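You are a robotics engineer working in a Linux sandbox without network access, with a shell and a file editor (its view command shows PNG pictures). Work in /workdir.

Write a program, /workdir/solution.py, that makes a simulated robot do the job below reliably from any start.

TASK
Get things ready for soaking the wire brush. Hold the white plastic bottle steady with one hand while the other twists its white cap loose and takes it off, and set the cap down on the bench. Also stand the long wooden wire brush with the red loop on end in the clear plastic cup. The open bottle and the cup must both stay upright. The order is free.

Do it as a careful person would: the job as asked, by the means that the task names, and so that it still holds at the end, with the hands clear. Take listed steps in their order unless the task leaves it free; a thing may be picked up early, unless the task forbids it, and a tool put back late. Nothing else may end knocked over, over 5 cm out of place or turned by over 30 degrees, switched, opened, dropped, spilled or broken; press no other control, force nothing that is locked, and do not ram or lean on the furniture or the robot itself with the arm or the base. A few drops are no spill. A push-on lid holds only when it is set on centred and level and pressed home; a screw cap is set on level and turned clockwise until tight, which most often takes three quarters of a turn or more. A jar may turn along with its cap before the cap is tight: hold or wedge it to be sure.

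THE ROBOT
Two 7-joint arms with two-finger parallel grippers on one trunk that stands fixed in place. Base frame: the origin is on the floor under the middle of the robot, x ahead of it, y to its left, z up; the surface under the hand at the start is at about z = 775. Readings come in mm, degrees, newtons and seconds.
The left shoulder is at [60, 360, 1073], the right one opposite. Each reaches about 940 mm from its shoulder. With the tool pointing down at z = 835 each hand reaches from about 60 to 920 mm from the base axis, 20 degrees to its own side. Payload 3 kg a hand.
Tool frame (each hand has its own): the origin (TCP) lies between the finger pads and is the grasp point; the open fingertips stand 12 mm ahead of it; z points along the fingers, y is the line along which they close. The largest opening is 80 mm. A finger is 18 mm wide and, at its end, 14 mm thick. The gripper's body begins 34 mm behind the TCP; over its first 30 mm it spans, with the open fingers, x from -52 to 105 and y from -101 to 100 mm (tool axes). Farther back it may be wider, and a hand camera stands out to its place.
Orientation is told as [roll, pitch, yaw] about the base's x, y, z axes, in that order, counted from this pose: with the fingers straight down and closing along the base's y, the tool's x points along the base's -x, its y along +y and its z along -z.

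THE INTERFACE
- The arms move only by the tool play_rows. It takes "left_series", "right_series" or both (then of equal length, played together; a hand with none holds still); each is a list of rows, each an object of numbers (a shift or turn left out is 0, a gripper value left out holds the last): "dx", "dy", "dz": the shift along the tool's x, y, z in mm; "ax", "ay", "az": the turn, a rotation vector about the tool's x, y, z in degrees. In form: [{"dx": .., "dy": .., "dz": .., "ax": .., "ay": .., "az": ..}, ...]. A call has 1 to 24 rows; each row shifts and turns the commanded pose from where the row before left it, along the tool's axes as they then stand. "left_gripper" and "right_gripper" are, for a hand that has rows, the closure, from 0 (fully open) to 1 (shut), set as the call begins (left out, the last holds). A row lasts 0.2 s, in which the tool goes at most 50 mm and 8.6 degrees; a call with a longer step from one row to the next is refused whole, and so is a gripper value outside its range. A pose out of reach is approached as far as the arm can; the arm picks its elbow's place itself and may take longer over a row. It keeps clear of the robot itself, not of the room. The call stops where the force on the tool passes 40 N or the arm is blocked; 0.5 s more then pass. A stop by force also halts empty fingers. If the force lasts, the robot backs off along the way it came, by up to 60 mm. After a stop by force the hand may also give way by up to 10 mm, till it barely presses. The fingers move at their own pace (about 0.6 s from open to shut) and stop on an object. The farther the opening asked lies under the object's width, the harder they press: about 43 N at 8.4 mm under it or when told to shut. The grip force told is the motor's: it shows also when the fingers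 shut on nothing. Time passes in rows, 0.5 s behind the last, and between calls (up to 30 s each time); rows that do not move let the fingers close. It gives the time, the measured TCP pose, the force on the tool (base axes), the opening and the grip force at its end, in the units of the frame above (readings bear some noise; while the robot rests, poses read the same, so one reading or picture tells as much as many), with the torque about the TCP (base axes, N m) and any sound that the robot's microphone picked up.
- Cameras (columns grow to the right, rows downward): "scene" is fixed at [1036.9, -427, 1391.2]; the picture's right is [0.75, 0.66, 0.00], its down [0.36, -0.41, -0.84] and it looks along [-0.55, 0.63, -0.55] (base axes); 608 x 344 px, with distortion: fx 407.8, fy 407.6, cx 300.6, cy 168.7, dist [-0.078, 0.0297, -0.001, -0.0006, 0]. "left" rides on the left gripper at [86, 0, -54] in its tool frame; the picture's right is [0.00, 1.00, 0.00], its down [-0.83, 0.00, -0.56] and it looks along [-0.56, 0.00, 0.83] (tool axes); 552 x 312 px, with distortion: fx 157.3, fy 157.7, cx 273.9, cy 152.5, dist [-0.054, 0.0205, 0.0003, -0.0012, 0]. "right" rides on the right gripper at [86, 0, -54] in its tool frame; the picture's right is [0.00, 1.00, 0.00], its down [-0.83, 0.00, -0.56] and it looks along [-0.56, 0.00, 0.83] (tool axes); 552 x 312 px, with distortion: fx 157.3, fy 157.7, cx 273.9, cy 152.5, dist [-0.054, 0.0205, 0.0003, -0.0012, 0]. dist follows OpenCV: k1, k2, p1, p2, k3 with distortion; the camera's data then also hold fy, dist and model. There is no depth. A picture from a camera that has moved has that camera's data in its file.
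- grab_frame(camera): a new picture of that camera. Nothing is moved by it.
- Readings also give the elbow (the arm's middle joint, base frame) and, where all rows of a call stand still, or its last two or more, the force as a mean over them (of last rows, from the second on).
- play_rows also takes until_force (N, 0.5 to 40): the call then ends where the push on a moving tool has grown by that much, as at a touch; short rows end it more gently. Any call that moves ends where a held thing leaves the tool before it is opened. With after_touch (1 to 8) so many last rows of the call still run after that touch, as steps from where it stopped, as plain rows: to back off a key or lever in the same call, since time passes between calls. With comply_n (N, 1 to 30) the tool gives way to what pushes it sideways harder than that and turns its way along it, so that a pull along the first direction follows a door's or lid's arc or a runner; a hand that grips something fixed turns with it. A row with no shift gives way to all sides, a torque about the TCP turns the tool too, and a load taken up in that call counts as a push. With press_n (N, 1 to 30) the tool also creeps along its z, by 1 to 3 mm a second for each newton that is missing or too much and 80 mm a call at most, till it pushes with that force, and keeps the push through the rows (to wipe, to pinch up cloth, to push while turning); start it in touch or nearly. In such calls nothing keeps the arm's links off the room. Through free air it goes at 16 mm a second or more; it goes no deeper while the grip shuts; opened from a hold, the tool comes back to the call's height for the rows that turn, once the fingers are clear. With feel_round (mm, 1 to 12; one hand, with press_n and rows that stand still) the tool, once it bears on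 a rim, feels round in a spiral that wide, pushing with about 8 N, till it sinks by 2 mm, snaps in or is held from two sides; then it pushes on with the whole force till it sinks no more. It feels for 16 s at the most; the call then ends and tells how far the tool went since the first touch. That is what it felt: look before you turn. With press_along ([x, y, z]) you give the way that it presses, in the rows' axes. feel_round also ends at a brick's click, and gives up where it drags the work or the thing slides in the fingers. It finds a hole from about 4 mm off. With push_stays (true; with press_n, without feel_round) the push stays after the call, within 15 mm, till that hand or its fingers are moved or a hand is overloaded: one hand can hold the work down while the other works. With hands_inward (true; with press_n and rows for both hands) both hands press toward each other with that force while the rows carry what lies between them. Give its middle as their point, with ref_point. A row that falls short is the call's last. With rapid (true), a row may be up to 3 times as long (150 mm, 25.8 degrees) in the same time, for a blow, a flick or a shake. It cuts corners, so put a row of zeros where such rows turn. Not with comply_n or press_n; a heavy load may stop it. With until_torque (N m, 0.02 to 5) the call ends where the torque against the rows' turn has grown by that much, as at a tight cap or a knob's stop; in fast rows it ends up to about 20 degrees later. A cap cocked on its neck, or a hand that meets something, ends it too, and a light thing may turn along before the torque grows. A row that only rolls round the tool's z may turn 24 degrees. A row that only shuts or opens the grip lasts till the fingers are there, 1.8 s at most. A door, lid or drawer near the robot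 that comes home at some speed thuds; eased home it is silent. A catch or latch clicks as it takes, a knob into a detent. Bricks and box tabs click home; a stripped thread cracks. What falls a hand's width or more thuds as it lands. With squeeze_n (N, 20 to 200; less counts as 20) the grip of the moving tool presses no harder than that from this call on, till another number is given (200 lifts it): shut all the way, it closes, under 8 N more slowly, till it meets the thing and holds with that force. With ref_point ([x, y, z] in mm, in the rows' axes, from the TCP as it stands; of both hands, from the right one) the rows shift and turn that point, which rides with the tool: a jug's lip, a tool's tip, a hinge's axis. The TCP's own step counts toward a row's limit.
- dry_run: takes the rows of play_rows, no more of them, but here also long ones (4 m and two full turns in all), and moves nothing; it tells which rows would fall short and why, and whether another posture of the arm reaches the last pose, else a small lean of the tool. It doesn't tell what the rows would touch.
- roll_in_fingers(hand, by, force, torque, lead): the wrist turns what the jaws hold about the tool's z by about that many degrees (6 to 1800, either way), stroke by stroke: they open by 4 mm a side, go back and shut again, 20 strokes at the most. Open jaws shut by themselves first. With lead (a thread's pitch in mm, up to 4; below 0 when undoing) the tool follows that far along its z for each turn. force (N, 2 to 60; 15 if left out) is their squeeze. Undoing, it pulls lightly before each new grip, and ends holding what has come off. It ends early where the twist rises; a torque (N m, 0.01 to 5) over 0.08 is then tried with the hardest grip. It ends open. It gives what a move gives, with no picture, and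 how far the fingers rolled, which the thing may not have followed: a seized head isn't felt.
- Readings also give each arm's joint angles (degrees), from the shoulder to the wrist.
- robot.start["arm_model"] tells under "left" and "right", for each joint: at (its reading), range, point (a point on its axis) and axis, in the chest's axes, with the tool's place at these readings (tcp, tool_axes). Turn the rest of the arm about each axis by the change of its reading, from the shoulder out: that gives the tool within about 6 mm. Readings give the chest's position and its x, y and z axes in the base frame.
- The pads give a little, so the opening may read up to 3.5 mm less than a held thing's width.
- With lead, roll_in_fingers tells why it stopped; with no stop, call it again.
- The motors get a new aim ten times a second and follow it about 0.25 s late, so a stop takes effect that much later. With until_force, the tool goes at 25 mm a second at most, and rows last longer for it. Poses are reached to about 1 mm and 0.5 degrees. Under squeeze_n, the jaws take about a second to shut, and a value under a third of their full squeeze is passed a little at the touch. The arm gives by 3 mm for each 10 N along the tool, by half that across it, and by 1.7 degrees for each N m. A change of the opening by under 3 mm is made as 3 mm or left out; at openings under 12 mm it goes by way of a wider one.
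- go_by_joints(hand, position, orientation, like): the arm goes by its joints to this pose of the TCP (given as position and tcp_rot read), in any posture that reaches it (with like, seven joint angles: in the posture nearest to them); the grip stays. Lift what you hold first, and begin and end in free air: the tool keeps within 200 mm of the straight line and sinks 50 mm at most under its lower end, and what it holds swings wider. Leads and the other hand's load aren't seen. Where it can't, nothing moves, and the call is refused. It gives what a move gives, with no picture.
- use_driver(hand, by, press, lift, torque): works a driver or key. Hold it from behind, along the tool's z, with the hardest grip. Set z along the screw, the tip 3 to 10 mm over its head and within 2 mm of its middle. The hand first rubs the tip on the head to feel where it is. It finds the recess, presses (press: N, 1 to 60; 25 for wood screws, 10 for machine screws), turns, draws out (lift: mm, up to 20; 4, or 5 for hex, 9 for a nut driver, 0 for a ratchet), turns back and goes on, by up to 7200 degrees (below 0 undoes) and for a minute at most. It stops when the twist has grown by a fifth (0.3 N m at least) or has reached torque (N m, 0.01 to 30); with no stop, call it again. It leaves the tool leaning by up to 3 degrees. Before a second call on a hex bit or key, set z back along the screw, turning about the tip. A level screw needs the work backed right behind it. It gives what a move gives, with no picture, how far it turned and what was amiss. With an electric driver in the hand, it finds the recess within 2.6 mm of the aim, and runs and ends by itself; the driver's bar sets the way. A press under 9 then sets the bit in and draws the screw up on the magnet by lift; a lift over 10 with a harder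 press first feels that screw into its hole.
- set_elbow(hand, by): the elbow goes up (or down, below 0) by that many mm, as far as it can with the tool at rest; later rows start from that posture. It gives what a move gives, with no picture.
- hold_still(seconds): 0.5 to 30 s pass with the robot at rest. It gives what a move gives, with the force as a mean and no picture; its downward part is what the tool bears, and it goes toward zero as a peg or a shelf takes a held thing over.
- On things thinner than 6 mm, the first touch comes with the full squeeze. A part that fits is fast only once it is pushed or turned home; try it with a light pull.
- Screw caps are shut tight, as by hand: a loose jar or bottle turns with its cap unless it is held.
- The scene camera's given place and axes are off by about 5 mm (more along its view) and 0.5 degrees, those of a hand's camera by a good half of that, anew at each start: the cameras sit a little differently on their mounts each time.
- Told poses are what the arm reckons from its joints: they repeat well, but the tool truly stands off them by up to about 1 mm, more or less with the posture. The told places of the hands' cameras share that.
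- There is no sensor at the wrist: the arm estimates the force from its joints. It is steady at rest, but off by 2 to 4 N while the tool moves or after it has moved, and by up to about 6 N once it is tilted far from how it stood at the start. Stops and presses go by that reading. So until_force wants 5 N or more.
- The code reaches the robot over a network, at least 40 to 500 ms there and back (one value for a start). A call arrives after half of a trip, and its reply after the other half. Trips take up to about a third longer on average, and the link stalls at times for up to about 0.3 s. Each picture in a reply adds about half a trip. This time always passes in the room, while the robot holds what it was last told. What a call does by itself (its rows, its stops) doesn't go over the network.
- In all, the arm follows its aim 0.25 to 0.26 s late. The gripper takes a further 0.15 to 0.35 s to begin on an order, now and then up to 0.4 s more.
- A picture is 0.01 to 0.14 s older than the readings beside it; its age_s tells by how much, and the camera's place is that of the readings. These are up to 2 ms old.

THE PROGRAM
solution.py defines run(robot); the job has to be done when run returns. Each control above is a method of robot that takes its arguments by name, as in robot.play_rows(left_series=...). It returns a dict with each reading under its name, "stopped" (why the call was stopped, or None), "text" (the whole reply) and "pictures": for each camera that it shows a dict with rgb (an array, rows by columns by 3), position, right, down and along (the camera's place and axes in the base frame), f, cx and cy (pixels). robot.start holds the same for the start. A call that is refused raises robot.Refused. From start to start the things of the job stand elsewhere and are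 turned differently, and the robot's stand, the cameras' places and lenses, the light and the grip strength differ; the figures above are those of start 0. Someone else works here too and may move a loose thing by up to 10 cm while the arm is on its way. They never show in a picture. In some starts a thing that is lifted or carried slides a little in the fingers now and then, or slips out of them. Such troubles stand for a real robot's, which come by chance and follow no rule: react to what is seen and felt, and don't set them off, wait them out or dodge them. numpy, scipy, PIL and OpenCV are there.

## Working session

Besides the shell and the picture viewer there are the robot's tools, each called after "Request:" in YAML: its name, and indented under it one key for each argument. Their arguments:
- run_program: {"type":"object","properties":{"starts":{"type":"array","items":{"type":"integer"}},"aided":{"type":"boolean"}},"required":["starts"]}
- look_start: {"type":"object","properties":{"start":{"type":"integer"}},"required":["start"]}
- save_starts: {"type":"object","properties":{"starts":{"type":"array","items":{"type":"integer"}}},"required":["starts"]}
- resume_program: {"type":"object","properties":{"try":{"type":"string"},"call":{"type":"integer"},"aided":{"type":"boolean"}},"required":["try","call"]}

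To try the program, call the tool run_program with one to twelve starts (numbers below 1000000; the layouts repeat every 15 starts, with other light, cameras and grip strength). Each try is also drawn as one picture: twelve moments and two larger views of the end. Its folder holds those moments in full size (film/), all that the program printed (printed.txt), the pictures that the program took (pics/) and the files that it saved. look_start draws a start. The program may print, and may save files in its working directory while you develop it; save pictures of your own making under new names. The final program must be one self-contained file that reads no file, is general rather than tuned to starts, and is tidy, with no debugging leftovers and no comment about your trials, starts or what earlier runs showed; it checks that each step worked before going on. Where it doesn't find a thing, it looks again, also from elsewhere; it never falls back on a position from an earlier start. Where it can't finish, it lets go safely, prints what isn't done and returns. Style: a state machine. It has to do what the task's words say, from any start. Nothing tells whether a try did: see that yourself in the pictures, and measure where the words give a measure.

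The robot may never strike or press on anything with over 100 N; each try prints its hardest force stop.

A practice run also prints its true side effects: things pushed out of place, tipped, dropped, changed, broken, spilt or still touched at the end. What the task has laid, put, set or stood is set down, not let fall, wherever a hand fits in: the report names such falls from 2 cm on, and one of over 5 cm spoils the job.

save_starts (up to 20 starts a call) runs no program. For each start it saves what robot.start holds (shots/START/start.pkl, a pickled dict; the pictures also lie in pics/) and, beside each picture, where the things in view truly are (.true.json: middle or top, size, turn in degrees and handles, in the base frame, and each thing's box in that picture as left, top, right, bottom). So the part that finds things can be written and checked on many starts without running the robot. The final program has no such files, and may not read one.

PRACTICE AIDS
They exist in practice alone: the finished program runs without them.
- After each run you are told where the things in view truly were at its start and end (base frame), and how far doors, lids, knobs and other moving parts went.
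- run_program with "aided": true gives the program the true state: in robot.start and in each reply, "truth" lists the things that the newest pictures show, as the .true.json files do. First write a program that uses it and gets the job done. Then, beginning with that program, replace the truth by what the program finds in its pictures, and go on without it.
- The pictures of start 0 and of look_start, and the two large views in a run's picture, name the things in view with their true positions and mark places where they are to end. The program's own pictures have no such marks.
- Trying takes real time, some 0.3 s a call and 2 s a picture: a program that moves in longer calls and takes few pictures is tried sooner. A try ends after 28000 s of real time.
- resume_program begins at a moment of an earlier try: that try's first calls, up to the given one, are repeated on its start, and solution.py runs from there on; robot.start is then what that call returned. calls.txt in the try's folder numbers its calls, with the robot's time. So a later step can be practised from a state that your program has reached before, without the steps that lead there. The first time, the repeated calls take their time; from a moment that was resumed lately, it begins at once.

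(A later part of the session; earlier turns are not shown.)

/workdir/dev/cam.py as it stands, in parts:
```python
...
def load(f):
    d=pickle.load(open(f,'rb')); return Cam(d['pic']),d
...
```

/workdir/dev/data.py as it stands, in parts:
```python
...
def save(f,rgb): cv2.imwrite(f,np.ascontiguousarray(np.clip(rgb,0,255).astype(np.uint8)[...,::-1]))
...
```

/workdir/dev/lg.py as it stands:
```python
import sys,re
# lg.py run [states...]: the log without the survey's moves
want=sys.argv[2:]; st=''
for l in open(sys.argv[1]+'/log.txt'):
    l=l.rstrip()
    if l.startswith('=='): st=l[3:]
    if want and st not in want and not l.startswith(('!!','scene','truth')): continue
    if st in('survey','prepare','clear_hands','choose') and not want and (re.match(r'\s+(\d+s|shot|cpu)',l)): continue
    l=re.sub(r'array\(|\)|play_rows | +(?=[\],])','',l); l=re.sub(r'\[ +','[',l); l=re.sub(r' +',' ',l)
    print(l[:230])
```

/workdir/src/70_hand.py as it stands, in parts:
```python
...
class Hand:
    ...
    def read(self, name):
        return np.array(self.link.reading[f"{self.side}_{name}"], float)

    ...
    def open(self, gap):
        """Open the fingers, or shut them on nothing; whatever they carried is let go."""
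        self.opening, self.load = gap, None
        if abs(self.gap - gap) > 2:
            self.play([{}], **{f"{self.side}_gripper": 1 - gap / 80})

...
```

View /workdir/runs/011_start9/film.png

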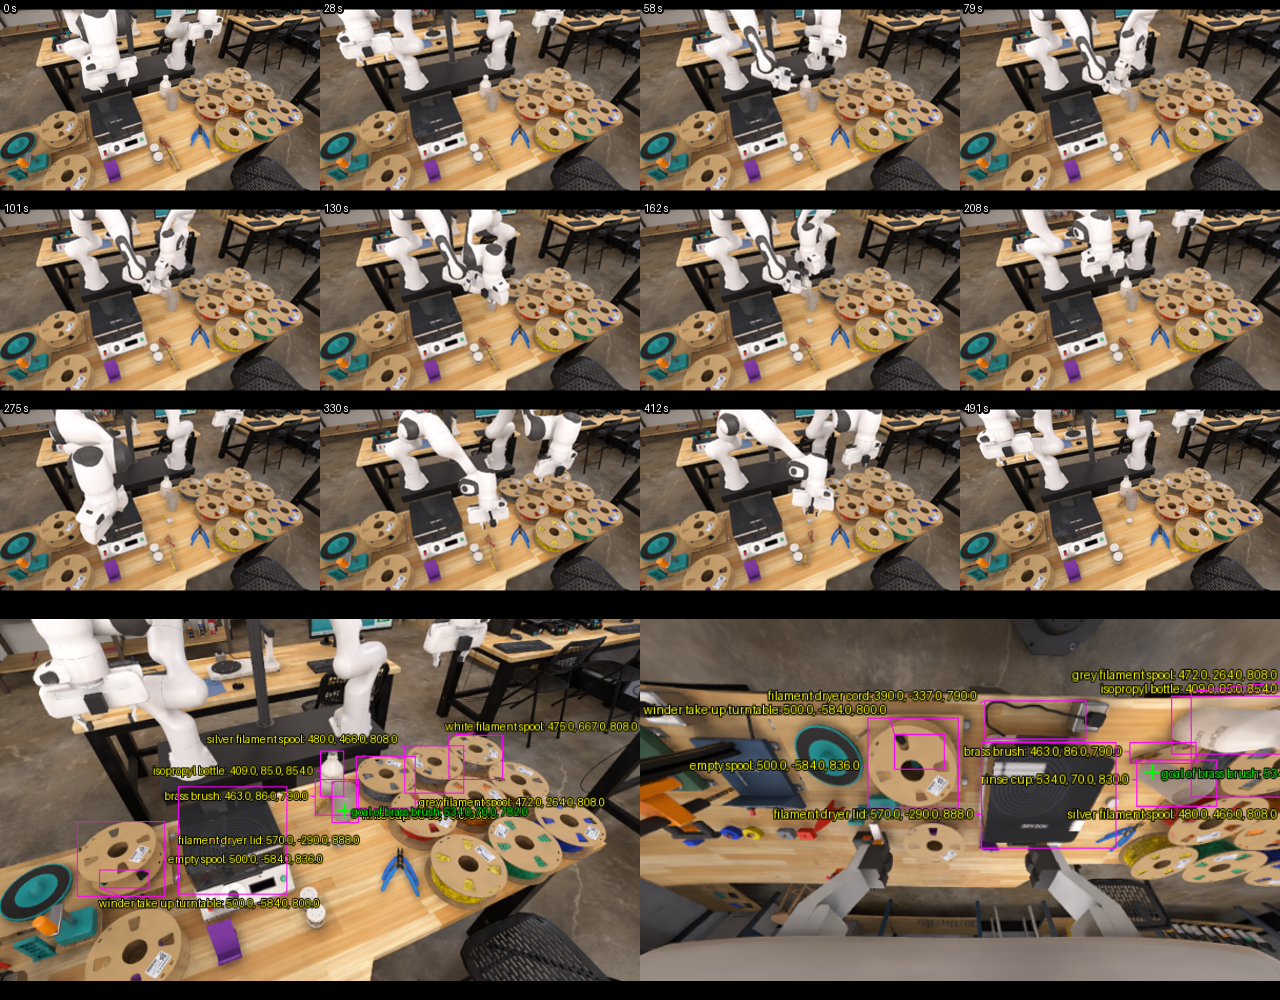

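```bash
cd /workdir && python - <<'EOF'
import pickle,glob
last=None
for f in sorted(glob.glob('runs/011_start1/shot_*.pkl')):
    d=pickle.load(open(f,'rb')); c=d['truth']['isopropyl bottle cap']
    if c['centre']!=last: print(f,d['state'],d['read']['clock'],c['centre'],c['tilt'])
    last=c['centre']
EOF
grep -n -A22 "gap=47.6 *$" runs/011_start1/log.txt | tail -26 | cut -c1-130; python dev/lg.py runs/011_start1 hold_bottle unscrew | grep -e route -e ' q '|cut -c1-220; echo; python dev/lg.py runs/011_start2 push_brush take_brush | grep -v -e round -e shot | cut -c1-190 | head -48
```

```text
runs/011_start1/shot_001_left.pkl prepare 2.1 [376.0, -45.0, 928.0] 0
runs/011_start1/shot_027_right.pkl set_cap_down 161.6 [800.0, -221.0, 943.0] 1
runs/011_start1/shot_028_right.pkl set_cap_down 164.4 [800.0, -221.0, 914.0] 1
runs/011_start1/shot_029_right.pkl set_cap_down 167.2 [801.0, -221.0, 886.0] 2
runs/011_start1/shot_030_right.pkl set_cap_down 170.0 [800.0, -221.0, 857.0] 2
runs/011_start1/shot_031_right.pkl set_cap_down 172.8 [800.0, -221.0, 829.0] 1
runs/011_start1/shot_032_right.pkl set_cap_down 175.6 [800.0, -221.0, 799.0] 2
runs/011_start1/shot_033_left.pkl survey 231.5 [399.0, -473.0, 1181.0] 3
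runs/011_start1/shot_036_right.pkl survey 245.9 [377.0, -86.0, 1092.0] 2
runs/011_start1/shot_037_right.pkl survey 248.8 [559.0, -87.0, 1092.0] 2
runs/011_start1/shot_038_right.pkl survey 251.7 [511.0, 330.0, 795.0] 90
163:   202s play_rows right [376.6 -46.8 978.7] F=[ 0.4  0.2 -0.1] gap=47.6  
164:   203s play_rows right [376.7 -46.9 979.5] F=[-0.5  0.3 -0.1] gap=47.6  
165:   207s play_rows right [ 376.6  -46.4 1100. ] F=[-1.   0.4 -1.4] gap=47.6  
166:   212s go_by_joints right [ 400.2 -480.2 1180.1] F=[-1.5 -0.1 -0.2] gap=47.6  
167-   213s play_rows left [376.2 -41.5 873.3] F=[ 2.  -1.   3.3] gap=80.0  
168-   215s play_rows left [370.4  -7.6 868.6] F=[ 1.5 -2.5  4.5] gap=80.0  
169-   218s play_rows left [360.7  40.8 922.3] F=[ 2.5 -1.7  2.7] gap=80.0  
170-   222s play_rows left [ 361.5   41.3 1101.1] F=[-1.5 -0.4  2.2] gap=80.0  
171-   227s go_by_joints left [ 399.7  480.6 1180.7] F=[-0.4  1.7  0.8] gap=80.0  
172-   cpu 0.1
173-== survey
174-   230s play_rows left [ 378.2  109.5 1088.5] F=[ 0.3 -1.1  0.2] gap=80.0  
175-   232s play_rows left [ 380.3  110.2 1090.2] F=[0.5 1.  0.3] gap=80.0  
176-   shot 33 left
177-   234s play_rows left [ 560.5  110.  1089.8] F=[0.4 1.  1.6] gap=80.0  
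178-   shot 34 left
179-   237s play_rows left [ 724.8  115.2 1090.9] F=[0.7 0.8 2.2] gap=80.0  
180-   shot 35 left
181-   241s go_by_joints left [ 399.7  480.3 1179.9] F=[0.3 1.1 3. ] gap=80.0  
182-   242s play_rows right [ 400.2 -480.  1180.2] F=[ 0.3 -0.1  0. ] gap=79.6  
183-   246s play_rows right [ 378.8 -109.4 1090.3] F=[ 0.8 -0.8 -0.5] gap=79.6  
184-   shot 36 right
185-   249s play_rows right [ 560.6 -110.4 1090.3] F=[-0.4 -0.8 -0.4] gap=79.6  
186-   shot 37 right
187-   252s play_rows right [ 725.3 -116.3 1090.7] F=[ 0.7  0.1 -1.3] gap=79.6  
188-   shot 38 right
 route left merit 39 [[360.7, 40.9, 1100.], [360.7, 40.9, 923.], [369.4, -8.3, 868.], [374.6, -37.9, 868.]] yaw -80 q [95.5 22.7 -50.8 149.3 140.2 67.5 -155.]
 q [98.1 24. -53.1 149.5 141. 68.4 -154.2]
 route right merit 26 [[376., -45.8, 1100.], [376., -45.8, 979.], [376., -45.8, 934.], [376., -45.8, 934.]] yaw 135 q [124.3 -24.2 -81.4 144.9 -35.2 44.7 -64.7]
 q [113.9 -12.7 -70.8 146.2 -18.4 39.8 -7.]
 q [114.2 -13.1 -71.1 146.3 -20. 39.5 -6.1]
 q [112.6 -12.8 -69.5 146.3 -19.3 39.6 -6.5]
 q [111.5 -12.1 -68.3 146.3 -17.7 39.4 -7.4]

scene [557.8 -118.2 775.] [618. 28.8 775.] None ([846.2, -132.9, 775.], 2 False
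truth [557.0, -117.0, 854.0] [618.0, 29.0, 830.0] [557.0, -117.0, 928.0] [847.0, -133.0, 786.0]
scene [557.2 -84.5 775.] [618. 28.8 775.] None ([846.3, -133.1, 775.], 2 False
truth [557.0, -84.0, 854.0] [618.0, 29.0, 830.0] [557.0, -84.0, 928.0] [847.0, -133.0, 786.0]
scene [558. -84.8 775.] [618. 28.5 775.] [720.5 -45.2 775.] ([846.9, -133.1, 775.], 2 False
truth [558.0, -84.0, 854.0] [618.0, 29.0, 830.0] [720.0, -45.0, 783.0] [847.0, -133.0, 786.0]
== push_brush
 route right merit 31 [[788.1, -171., 1100.], [788.1, -171., 894.4], [788.1, -171., 794.4], [779.8, -92.6, 794.4]] yaw 63 q [40.8 65.2 -27.5 64.3 9.5 54.4 -39.2]
 343s right [399.5 -480. 1180.] F=[-0.4 -0.7 0.5] gap=0.0
 346s go_by_joints right [788.2 -172.4 1100.3] F=[0.2 -0.9 1.4] gap=0.0
 352s left [741.3 197.2 1090.9] F=[-1. -1.7 0.9] gap=79.4
 354s right [788.2 -171.3 982.7] F=[0. 0. 2.1] gap=0.0
 357s right [788.5 -171.5 952.8] F=[0.1 -0.3 2.1] gap=0.0 G
 361s right [787.7 -170.6 923.9] F=[-0.4 -0.2 1.6] gap=0.0 G
 364s right [788.9 -170.5 894.2] F=[-0.4 -0.4 2.3] gap=0.0 G
 fit_brush [846.8 -133.2 775.] score 0.79 centre [846.8 -133.2 786.] truth [847.0, -133.0, 786.0] turn [0. 0. 0.1] tipshift [-0.1 0.1 0.]
 368s right [788.9 -171.1 869.] F=[0.5 -0.4 1.9] gap=0.0 G
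 370s right [788.2 -171.1 844.5] F=[-0.2 1.2 3.] gap=0.0 G
 374s right [788.3 -171. 819.3] F=[-1.8 -0.1 2.2] gap=0.0 G
 fit_brush [846.6 -133.6 775.] score 0.68 centre [846.6 -133.6 786.] truth [847.0, -133.0, 786.0] turn [0. 0. -0.1] tipshift [-0.2 -0.5 0.]
 377s right [787.5 -171.3 794.3] F=[-1.1 -0.6 2.2] gap=0.0 G
 380s right [786.1 -131. 795.6] F=[1.1 1.6 1.2] gap=0.0 G stopped in row 4 (right hand: the force on the tool changed
!! the right hand was stopped in row 4 (right hand: the force on the tool changed by as much as was asked; the commanded pose now lies on the row's line, as far along as the tool got
 cpu 2.1
scene [557.8 -84.8 775.] [617.8 28.5 775.] [720.2 -45.2 775.] ([849.6, -111.6, 775.], -13 False
truth [558.0, -84.0, 854.0] [618.0, 29.0, 830.0] [720.0, -45.0, 783.0] [849.0, -111.0, 786.0]
== take_brush
 route left merit 16 [[692.9, -49.8, 1180.], [768.5, -98.7, 891.4], [768.5, -98.7, 791.4]] yaw 162 q [31.9 71.2 3.1 51.7 -12.6 38.4 -156.8]
 434s left [400.1 480.3 1179.8] F=[0.4 -1.5 2.3] gap=41.6
 439s go_by_joints left [693.2 -49.5 1180.6] F=[0. -1.5 0.1] gap=41.6
 443s right [748.2 -414.6 1089.6] F=[-0.1 1. 0.1] gap=80.0
 446s left [748.8 -86.1 970.2] F=[-0.4 -0.5 2.7] gap=41.6
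 449s left [754.1 -89. 944.1] F=[0.1 -1.2 2.6] gap=41.6 G
 452s left [761.6 -94.3 917.4] F=[-0.1 -1.4 1.7] gap=41.6 G
 455s left [768.4 -98.9 891.9] F=[-1.1 -1.4 1.7] gap=41.6 G
 fit_brush [848.5 -109.2 775.] score 0.84 centre [848.5 -109.2 786.] truth [849.0, -111.0, 786.0] turn [0. 0. 0.4] tipshift [-1. 3.1 0.]
 459s left [768.4 -98.4 866.3] F=[-1.2 -1.2 1.3] gap=41.6 G
 462s left [767.7 -97.3 841.7] F=[-0.1 -1.2 2.6] gap=41.6 G
 465s left [770.3 -100. 831.] F=[-1.4 -2. 1.2] gap=41.6 G
 466s left [770.5 -100.8 831.9] F=[-1.4 -1.8 1.4] gap=41.6 G stopped in row 1 (left hand: the arm was blocked (forearm o
!! the left hand was stopped in row 1 (left hand: the arm was blocked (forearm on something outside; the commanded pose is now the measured one
 cpu 1.5
scene [557.8 -84.8 775.] [618. 28.8 775.] [720.2 -45.2 775.] ([849.2, -111.6, 775.], -13 False
truth [558.0, -84.0, 854.0] [618.0, 29.0, 830.0] [720.0, -45.0, 783.0] [849.0, -111.0, 786.0]
== take_brush
 route right merit 22 [[709.3, -126., 1180.], [779.9, -100.5, 889.6], [779.9, -100.5, 789.6]] yaw 167 q [20.7 58.9 -0.8 69.5 -2. 48.2 -145.6]
 524s right [399.6 -480. 1180.3] F=[-1. -0.8 2.3] gap=41.9
 528s go_by_joints right [709.6 -125.6 1179.8] F=[-1. -0.7 1.8] gap=41.9
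```

View /workdir/runs/011_start1/film.png

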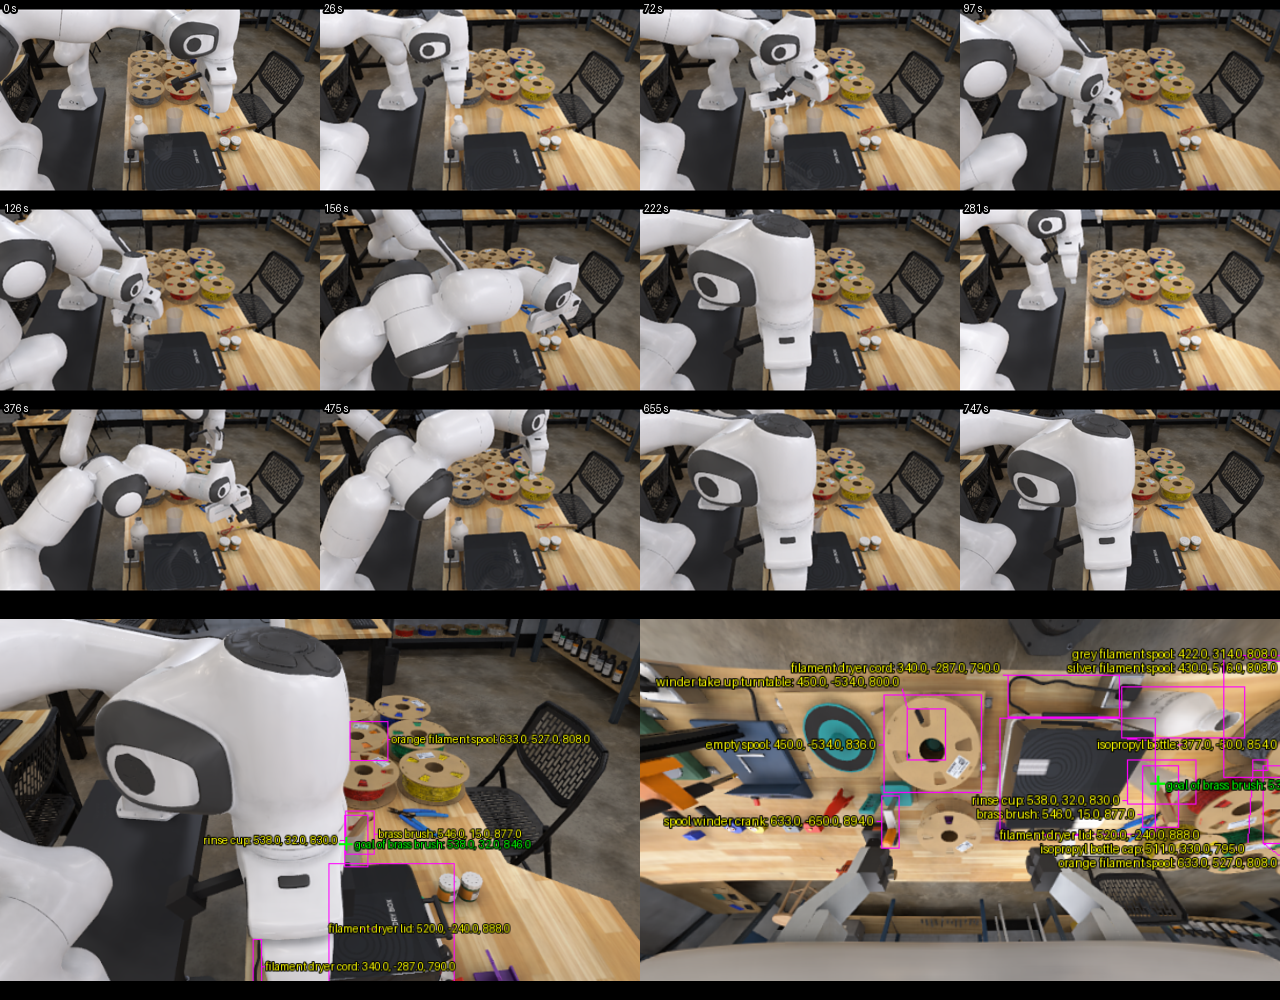

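```bash
cd /workdir && python dev/lg.py runs/011_start1 unscrew | grep -v -e round -e shot -e ' q '| cut -c1-100 | tail -32; python - <<'EOF'
exec(open('/workdir/dev/data.py').read())
ims=[]
for n in ('032_right','036_right'):
    d=pickle.load(open(f'runs/011_start1/shot_{n}.pkl','rb')); ims.append(cv2.resize(d['pic']['rgb'][130:300,170:380],None,fx=4,fy=4,interpolation=cv2.INTER_CUBIC))
save('tmp/a.png',np.hstack(ims))
EOF
grep -n -E "gripper|grab" runs/011_start1/calls.txt | sed -n 28,48p | cut -c1-200
```

```text
 100s right [375.9 -47. 934.2] F=[-3. 0.5 0.6] gap=32.5
 103s right [376.9 -46.7 935.1] F=[1.1 2.4 -0.7] gap=32.4
 105s right [377.1 -47.9 936.4] F=[1.1 0.5 -2.4] gap=32.4 G stopped in row 5 (right hand: the force 
 106s right [377.2 -46.3 935.6] F=[1.2 -2.9 1.4] gap=32.4
 107s right [375.9 -46.2 935.8] F=[-0.7 0. -0.9] gap=48.4
 110s right [377. -47.2 934.] F=[-0.8 -0.5 -0.3] gap=48.4
 112s right [376.9 -47. 934.1] F=[-3.8 0.3 -0.7] gap=32.9
 113s right [376.9 -47. 934.1] F=[-3.8 0.2 -0.6] gap=32.9
 116s right [377.1 -46.8 935.1] F=[-5.1 -0.9 -0.2] gap=32.9
 118s right [376.9 -47.7 937.4] F=[-0.9 0.1 0.1] gap=32.9 G stopped in row 5 (right hand: the force 
 119s right [377.4 -46.6 936.2] F=[-2.3 -2.4 2.8] gap=32.9
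 121s right [377.4 -46.7 935.3] F=[-0.6 -0.3 -0.8] gap=47.9
 124s right [377.2 -47.4 935.5] F=[0.6 -0.1 -0.1] gap=47.9
 126s right [377.2 -47.3 935.5] F=[0.5 -0.1 -0.2] gap=33.0
 127s right [377.2 -47.3 935.5] F=[0.4 -0.1 -0.1] gap=33.0
 130s right [376.8 -47. 936.4] F=[-2.5 1.3 0.4] gap=33.0
 132s right [376.7 -47.5 938.8] F=[-1.5 -2. -1.5] gap=33.0 G stopped in row 5 (right hand: the force
 133s right [376.7 -47.1 938.] F=[-2.6 -0.8 2.7] gap=33.0
 134s right [377. -47.1 937.1] F=[-0.2 1.3 -0.2] gap=48.0
 137s right [377.1 -46.6 936.1] F=[0.5 -0.6 0.5] gap=48.0
 139s right [377.5 -46.7 936.1] F=[-0.2 0.2 -0.2] gap=32.8
 140s right [377.5 -46.7 936.1] F=[-0.3 0.1 -0.1] gap=32.8
 143s right [376.6 -47.3 937.1] F=[-1.8 -1.8 0.7] gap=32.8
 146s right [377.3 -46.9 954.8] F=[0. -1. -1.8] gap=32.8 G
 148s right [376.9 -47.6 971.8] F=[-1.5 -0.6 -1.] gap=32.6
 cpu 0.1
scene [376.5 -50.8 775.] [537.5 32. 775.] None ([845., 8.8, 775.], 11 False
truth [377.0, -50.0, 854.0] [538.0, 32.0, 830.0] [511.0, 330.0, 795.0] [845.0, 7.0, 786.0]
scene [376.5 -50.8 775.] [537.8 31.8 775.] None ([845.4, 28.1, 775.], -5 False
truth [377.0, -50.0, 854.0] [538.0, 32.0, 830.0] [511.0, 330.0, 795.0] [845.0, 27.0, 786.0]
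scene [376.5 -50.8 775.] [537.5 31.8 775.] None None True
truth [377.0, -50.0, 854.0] [538.0, 32.0, 830.0] [511.0, 330.0, 795.0] [546.0, 15.0, 877.0]
92:92 164.7 s grab_frame
94:94 167.6 s grab_frame
96:96 170.3 s grab_frame
98:98 173.1 s grab_frame
100:100 175.9 s grab_frame
117:117 231.9 s grab_frame
119:119 234.6 s grab_frame
121:121 237.6 s grab_frame
125:125 246.2 s grab_frame
127:127 249.2 s grab_frame
129:129 252.1 s grab_frame
132:132 266.2 s grab_frame
135:135 270.2 s grab_frame
137:137 273.3 s grab_frame
141:141 282.7 s grab_frame
144:144 286.9 s grab_frame
146:146 289.8 s grab_frame
149:149 306.4 s grab_frame
151:151 309.5 s grab_frame
154:154 313.9 s grab_frame
157:157 320.0 s grab_frame
```

View /workdir/tmp/a.png

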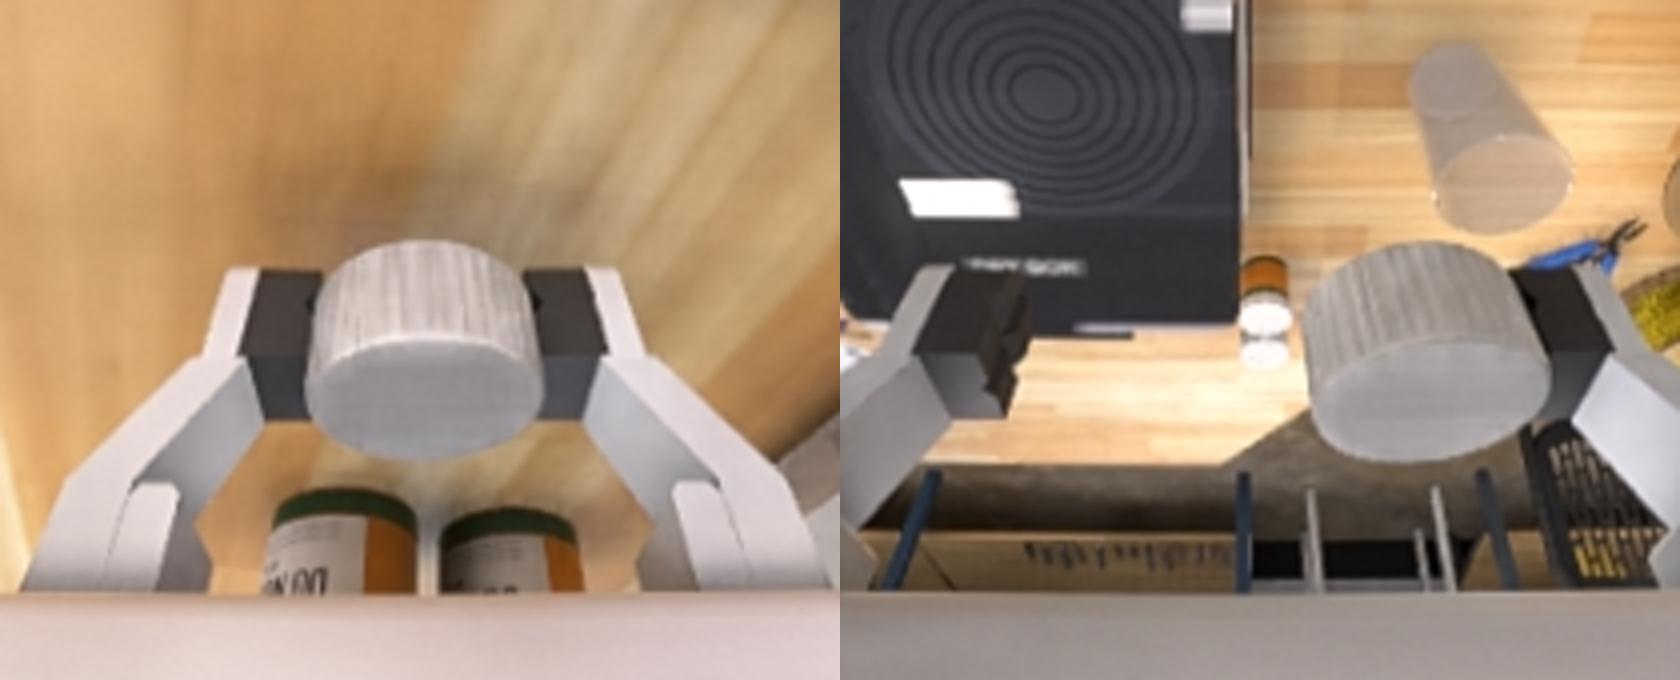

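```bash
cd /workdir; wc -l src/*.py; cat src/80_job.py
```

```text
   82 src/10_geometry.py
  145 src/20_view.py
   83 src/30_round.py
   91 src/40_brush.py
  192 src/50_room.py
  102 src/60_arm.py
  341 src/65_plan.py
  172 src/70_hand.py
  416 src/80_job.py
 1624 total

# ---------------------------------------------------------------- the job

class State(Enum):
    PREPARE = auto()
    SURVEY = auto()
    CHOOSE = auto()
    MOVE_BOTTLE = auto()
    HOLD_BOTTLE = auto()
    UNSCREW = auto()
    SET_CAP_DOWN = auto()
    TAKE_CAP = auto()
    PUSH_BRUSH = auto()
    TAKE_BRUSH = auto()
    PASS_BRUSH = auto()
    STAND_BRUSH = auto()
    LAY_BRUSH_DOWN = auto()
    CLEAR_HANDS = auto()
    FINISH = auto()


class Job:
    """The state machine. Each state is the method of its name and returns the next state.

    Every piece of work ends by clearing the hands and surveying the bench, whether it went well
    or not, and the next piece is chosen from what the survey shows.
    """

    # rounds of (distance to the side, height, distances ahead) from which each hand looks over the bench
    LOOKOUTS = ((110, 1090, (380, 560, 740)), (10, 1130, (300, 470, 650)), (260, 1110, (340, 560, 760)))
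    BRUSH_SEEN, BRUSH_SEEN_CLOSE = 0.14, 0.35
    OVER_ALL_THINGS, WATCHED_LEG = 950.0, 30.0
    BOTTLE_LEEWAY = 40.0
    MOST_STROKES, THREAD_LEAD = 14, 3.0
    MOST_TRIES, MOST_SETBACKS = 7, 30

    def __init__(self, robot):
        link = Link(robot)
        self.hands = {side: Hand(link, side) for side in SIDE}
        self.arms = [hand.arm for hand in self.hands.values()]
        self.scene = self.plan = self.holder = self.bottle_home = None
        self.cap_off = self.cap_set_down = self.bottle_moved = False
        self.visits, self.failures = Counter(), Counter()

    def run(self):
        state, setbacks = State.PREPARE, 0
        while state is not None:
            self.visits[state] += 1
            try:
                state = getattr(self, state.name.lower())()
            except Setback as setback:
                print(f"{state.name}: {setback}")
                self.failures[state] += 1
                setbacks += 1
                state = State.CLEAR_HANDS if setbacks < self.MOST_SETBACKS else State.FINISH

    # ---- helpers

    def other(self, hand):
        return next(each for each in self.hands.values() if each is not hand)

    def carrier(self, name):
        return next((hand for hand in self.hands.values() if hand.load == name), None)

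    def bottle_shape(self):
        return OPEN_BOTTLE if self.cap_off else BOTTLE

    def look(self, hand):
        view = hand.look()
        view.hide(self.other(hand).spheres)
        return view

    def look_round(self):
        return [self.look(hand) for hand in self.hands.values() if hand is not self.holder]

    def expect_in_place(self, views, needed=None):
        """Make sure that the bottle and the cup show nowhere but where they were, and that the needed one does."""
        scene = self.scene
        for thing, foot, beside in ((self.bottle_shape(), scene.bottle, scene.cup), (CUP, scene.cup, scene.bottle)):
            if foot is None:
                continue
            there = find_round(views, thing, scene.room.free_feet(foot, 120, beside))
            if there is not None and distance(there, foot) > 10:
                raise Setback(f"the {thing.name} is {distance(there, foot):.0f} mm from where it was")
            if thing.name == needed and not any(shows_round(view, thing, foot) for view in views):
                raise Setback(f"the {thing.name} isn't seen where it was")

    def creep(self, hand, goal, needed=None):
        """Go to a pose: among the things gently and in short legs, with a look after each. Give the last views."""
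        start = hand.pose
        shares = np.linspace(0, 1, 2 + int(np.linalg.norm(goal.p - start.p) / self.WATCHED_LEG))[1:]
        poses = [between(start, goal, share) for share in shares]
        high = list(itertools.takewhile(lambda pose: hand.lowest_at(pose) > self.OVER_ALL_THINGS, poses))
        hand.way_out.append(start)
        for pose in poses[max(len(high) - 1, 0):]:
            hand.move(pose, step=20, gently=hand.lowest_at(pose) <= self.OVER_ALL_THINGS)
            views = self.look_round()
            self.expect_in_place(views, needed)
        return views

    def come_near(self, route, target, needed=None):
        """Bring a hand to the first pose past its route's gate, watched by the other; give it and both views."""
        hand = self.hands[route.arm.side]
        watcher = self.other(hand)
        hand.enter(route)
        shapes = [route.arm.spheres(posture, route.opening) for posture in route.postures]
        if hand.load == "brush":
            shapes[0] = np.vstack([shapes[0], as_spheres(place(compose(hand.pose, hand.grip), BRUSH_SHAPE))])
        watch = next(watch_routes(self.scene, watcher.arm, watcher.pose, watcher.posture, target, shapes), None)
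        watcher.open(80)
        if watch is not None:
            watcher.advance(watch.poses[-1], step=30)
        return hand, self.creep(hand, route.poses[1], needed)

    def come_near_bottle(self, route):
        """Come near the bottle, see it again, and give the hand and the route's further poses put right."""
        hand, views = self.come_near(route, self.scene.bottle + 90 * UP, "bottle")
        shift = (refine_round(views, self.bottle_shape(), self.scene.bottle)[0] - self.scene.bottle) / 2
        shift = shift if np.linalg.norm(shift) < 3 else 0
        self.scene.bottle = self.scene.bottle + shift
        return hand, [shifted(pose, shift) for pose in route.poses[2:]]

    def follow_brush(self, views, poses):
        """See the lying brush again, and give these poses put right by as much as it lies off."""
        before = self.scene.brush
        brush, score = fit_brush(views, before, KNOT, (3, 3, 0, 0, 0, 2.5))
        righted = [compose(compose(brush, inverse(before)), pose) for pose in poses]
        if score < self.BRUSH_SEEN_CLOSE or distance(righted[0].p, poses[0].p) > 10:
            raise Setback("the brush isn't seen where it was")
        self.scene.brush = brush
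        return righted

    def see_brush_in(self, hand, views):
        """Measure how the brush lies in a hand, and tell by what angle that differs from the belief."""
        hand.expect_grip("brush")
        believed = compose(hand.pose, hand.grip)
        brush, score = fit_brush(views, believed, inverse(hand.grip).p, (3, 1.5, 2, 4, 9, 5))
        if score < self.BRUSH_SEEN_CLOSE:
            raise Setback(f"the brush isn't seen in the {hand.side} hand")
        hand.grip = compose(inverse(hand.pose), brush)
        return np.degrees(np.arccos(min(brush.R[:, 0] @ believed.R[:, 0], 1)))

    # ---- looking and choosing

    def prepare(self):
        for hand in self.hands.values():
            hand.open(80)
            hand.park()
            hand.calibrate()
        return State.SURVEY

    def survey(self):
        before, views = self.scene, []
        for aside, height, aheads in self.LOOKOUTS:
            for side, hand in self.hands.items():
                hand = self.other(hand) if hand.load else hand
                hand.open(80)
                for ahead in aheads:
                    lookout = Pose(np.array([ahead, SIDE[side] * aside, height], float), DOWN)
                    hand.move(hand.arm.gate(lookout, height), step=30)
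                    views.append(self.look(hand))
                hand.park()
            self.scene = self.read_bench(views)
            if not self.missing():
                break
        if before is not None and self.scene.differs_from(before):
            self.failures.clear()
        if not self.bottle_moved:
            self.bottle_home = self.scene.bottle
        return State.CHOOSE

    def read_bench(self, views):
        room = Room(views)
        scene = Scene(room, find_round(views, self.bottle_shape(), room.free_feet()))
        scene.cup = find_round(views, CUP, room.free_feet(beside=scene.bottle))
        if self.cap_off and not self.carrier("cap"):
            scene.cap = find_round(views, CAP, room.free_feet(beside=scene.bottle))
        if not self.carrier("brush"):
            scene.brush_in_cup = scene.cup is not None and loop_shows_over(views, scene.cup)
            if not scene.brush_in_cup:
                brush, score = find_brush(views, room)
                scene.brush = brush if score > self.BRUSH_SEEN else None
        room.finish(scene.blocks())
        return scene

    def missing(self):
        scene = self.scene
        found = {"bottle": scene.bottle is not None, "cup": scene.cup is not None,
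                 "cap": scene.cap is not None or not self.cap_off or self.carrier("cap"),
                 "brush": scene.brush is not None or scene.brush_in_cup or self.carrier("brush")}
        return [name for name in found if not found[name]]

    def choose(self):
        """Go on with the first thing to do that has a plan; each failure moves on to the next best plan."""
        for state, plans in self.things_to_do():
            if self.visits[state] < self.MOST_TRIES:
                best = list(itertools.islice(plans, self.failures[state] + 1))
                if best:
                    self.plan = best[self.failures[state] % len(best)]
                    return state
        return State.FINISH if all(hand.parked for hand in self.hands.values()) else State.CLEAR_HANDS

    def things_to_do(self):
        """Yield the states that would bring the job on, each with its plans, the preferred first."""
        scene, arms, home = self.scene, self.arms, self.bottle_home
        if hand := self.carrier("cap"):
            yield State.SET_CAP_DOWN, cap_routes(scene, hand.arm, hand.pose, hand.posture,
                                                 self.other(hand).spheres, home)
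            return
        if hand := self.carrier("brush"):
            if scene.cup is not None:
                yield State.STAND_BRUSH, stand_routes(scene, hand.arm, hand.grip)
                yield State.PASS_BRUSH, pass_plans(scene, hand.arm, self.other(hand).arm, hand.grip)
            yield State.LAY_BRUSH_DOWN, lay_routes(scene, hand.arm, hand.grip)
            return
        if scene.bottle is not None and not self.cap_off:
            yield State.HOLD_BOTTLE, opening_plans(scene, arms, home, 10)
            yield State.MOVE_BOTTLE, room_making_routes(scene, arms, home)
            yield State.HOLD_BOTTLE, opening_plans(scene, arms, home, 4)
        if scene.cap is not None and not self.cap_set_down:
            yield State.TAKE_CAP, cap_taking_routes(scene, arms)
        if scene.bottle is not None and distance(scene.bottle, home) > self.BOTTLE_LEEWAY:
            yield State.MOVE_BOTTLE, homing_routes(scene, arms, home)
        if scene.brush is not None and scene.cup is not None:
            for least in (14, 9, 5):
                yield State.TAKE_BRUSH, take_routes(scene, arms, least)
                yield State.PUSH_BRUSH, push_routes(scene, arms, least)

    # ---- the bottle

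    def move_bottle(self):
        hand, (take, put, over) = self.come_near_bottle(self.plan)
        self.creep(hand, take, "bottle")
        hand.shut_on("bottle's top")
        self.bottle_moved = True
        try:
            for pose in (take, put):
                hand.move(raised(pose, 8), step=6)
                hand.expect_grip("bottle's top")
        finally:
            hand.feel_to(Pose(at_height(hand.pose.p, take.p[2] - 3), take.R), 8)
            hand.open(CAP_OPENING)
            hand.way_out[-1] = Pose(at_height(hand.pose.p, over.p[2]), over.R)
        return State.CLEAR_HANDS

    def hold_bottle(self):
        hand, poses = self.come_near_bottle(self.plan[0])
        for pose in poses:
            self.creep(hand, pose, "bottle")
        self.holder = hand
        hand.shut_on("bottle")
        self.scene.bottle = at_height(hand.pose.p + (HOLD_SHORT + 2) * heading(yaw_of(hand.pose)), BENCH)
        return State.UNSCREW

    def unscrew(self):
        route, hand = self.plan[1], self.other(self.holder)
        hand.way_out.clear()
        hand.enter(route)
        over, begin, _ = twist_path(self.scene.bottle, yaw_of(route.poses[-1]) - STROKE / 2)
        hand.advance(over, step=20)
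        hand.advance(begin, gently=True)
        rise = self.THREAD_LEAD * STROKE / 360
        for stroke in range(self.MOST_STROKES):
            hand.shut_on("cap")
            self.holder.expect_grip("bottle")
            stopped = hand.play([{"az": -STROKE / 10, "dz": -rise / 10}] * 10 + [{}])
            if stopped:
                raise Setback(f"the twist was {stopped}")
            turned = hand.pose
            if hand.feel_to(raised(turned, 18), 9) < 3 and hand.grips("cap"):
                self.holder.expect_grip("bottle")
                self.cap_off, hand.load = True, "cap"
                hand.move(raised(turned, CAP_LIFT), step=10)
                return State.CHOOSE
            hand.play(rows_between(hand.pose, turned, 1.5, 2.0))
            hand.open(CAP_OPENING)
            hand.move(raised(begin, min((stroke + 1) * rise, 3)))
        raise Setback("the cap doesn't come off")

    def set_cap_down(self):
        hand = self.carrier("cap")
        _, over, down = self.plan.poses
        hand.advance(over, step=15)
        hand.expect_grip("cap")
        self.creep(hand, raised(down, 10))
        hand.feel_to(raised(down, -4))
        hand.expect_grip("cap")
        if hand.pose.p[2] > down.p[2] + 6:
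            raise Setback("the cap met something above the bench")
        hand.open(CAP_OPENING)
        self.cap_set_down = True
        return State.CLEAR_HANDS

    def take_cap(self):
        """Take up a cap that got to the bench without being set down."""
        hand, _ = self.come_near(self.plan, self.scene.cap)
        _, over, take = self.plan.poses
        self.creep(hand, take)
        hand.shut_on("cap")
        hand.load, self.scene.cap = "cap", None
        hand.move(raised(take, 25), step=6)
        self.plan = self.plan._replace(poses=[over, raised(take, 25), take])
        return State.SET_CAP_DOWN

    # ---- the brush

    def push_brush(self):
        hand, views = self.come_near(self.plan, place(self.scene.brush, KNOT))
        begin, end = self.follow_brush(views, self.plan.poses[2:])
        begin, end = self.follow_brush(self.creep(hand, raised(begin, 25)), (begin, end))
        hand.move(begin, gently=True)
        hand.advance(end, gently=True)
        return State.CLEAR_HANDS

    def take_brush(self):
        hand, views = self.come_near(self.plan, place(self.scene.brush, KNOT))
        grasp, = self.follow_brush(views, self.plan.poses[2:])
        grasp, = self.follow_brush(self.creep(hand, raised(grasp, 25)), [grasp])
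        hand.move(raised(grasp, 20), gently=True)
        if hand.feel_to(grasp, 8) > 4:
            raise Setback("the fingers met something above the bench")
        self.follow_brush(self.look_round(), [grasp])
        grip = compose(inverse(hand.pose), self.scene.brush)
        hand.shut_on("brush")
        hand.load, hand.grip, self.scene.brush = "brush", grip, None
        hand.leave(keep=1)
        hand.expect_grip("brush")
        if held_at(grip) < -45:
            self.see_brush_in(hand, [hand.look()])
        self.other(hand).leave()
        hand.leave()
        return State.CHOOSE

    def pass_brush(self):
        giver = self.carrier("brush")
        taker = self.other(giver)
        offer, take = self.plan
        grasp = compose(inverse(compose(offer.poses[-1], giver.grip)), take.poses[-1])
        giver.enter(offer)
        taker.enter(take)
        for pose in offer.poses[1:]:
            giver.advance(pose)
        taker.advance(take.poses[1])
        views, goal = [giver.look()], take.poses[-1]
        for back in (90, 50):
            taker.advance(shifted(goal, -back * goal.R[:, 2]), step=15)
            views.append(taker.look())
            self.see_brush_in(giver, views)
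            goal = compose(compose(giver.pose, giver.grip), grasp)
            if angle_between(goal.R, take.poses[-1].R) > 20:
                raise Setback("the brush has turned in the fingers")
        taker.move(shifted(goal, -50 * goal.R[:, 2]), step=10)
        taker.advance(goal, gently=True)
        taker.shut_on("brush")
        taker.load, taker.grip = "brush", inverse(grasp)
        giver.open(BRUSH_OPENING)
        giver.leave(keep=2)
        taker.leave()
        giver.park()
        taker.expect_grip("brush")
        if held_at(taker.grip) < -45:
            self.see_brush_in(taker, [taker.look()])
        return State.CHOOSE

    def stand_brush(self):
        planned = self.carrier("brush").grip
        hand, _ = self.come_near(self.plan, self.scene.cup + 60 * UP, "cup")
        over, inside, back = self.plan.poses[2:]
        hand.advance(over, step=12)
        views = self.look_round()
        self.expect_in_place(views, "cup")
        if self.see_brush_in(hand, views) > 6:
            raise Setback("the brush has turned in the fingers")
        shift = inside.R @ (place(planned, BRUSH_TIP) - place(hand.grip, BRUSH_TIP))
        hand.move(shifted(over, shift), step=8)
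        self.creep(hand, shifted(inside, shift + 18 * UP), "cup")
        hand.feel_to(shifted(inside, shift - 12 * UP))
        self.expect_in_place(self.look_round(), "cup")
        hand.expect_grip("brush")
        for opening in (hand.gap + 6, hand.gap + 12, PASS_OPENING):
            hand.open(opening)
        hand.way_out.pop()
        hand.move(shifted(back, shift), step=4)
        return State.CLEAR_HANDS

    def lay_brush_down(self):
        hand, _ = self.come_near(self.plan, self.plan.poses[-1].p)
        down = self.plan.poses[-1]
        self.creep(hand, raised(down, 40))
        hand.feel_to(raised(down, -10))
        hand.open(BRUSH_OPENING)
        return State.CLEAR_HANDS

    # ---- ending

    def clear_hands(self):
        """Take both hands out of the work, the one on the bottle last; what is carried stays held."""
        for hand in sorted(self.hands.values(), key=lambda hand: (hand is self.holder, hand.load is not None)):
            if hand.load is None or not hand.grips(hand.load):
                hand.open(hand.opening)
            hand.park()
        self.holder = None
        return State.SURVEY

    def finish(self):
        scene = self.scene
        done = {"the bottle is not seen upright": scene and scene.bottle is not None,
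                "the cap is not off": self.cap_off,
                "the cap is not seen on the bench": scene and scene.cap is not None,
                "the brush is not in the cup": scene and scene.brush_in_cup}
        left = [text for text in done if not done[text]]
        print("Not done: " + "; ".join(left) if left else "Done.")


def run(robot):
    Job(robot).run()
```

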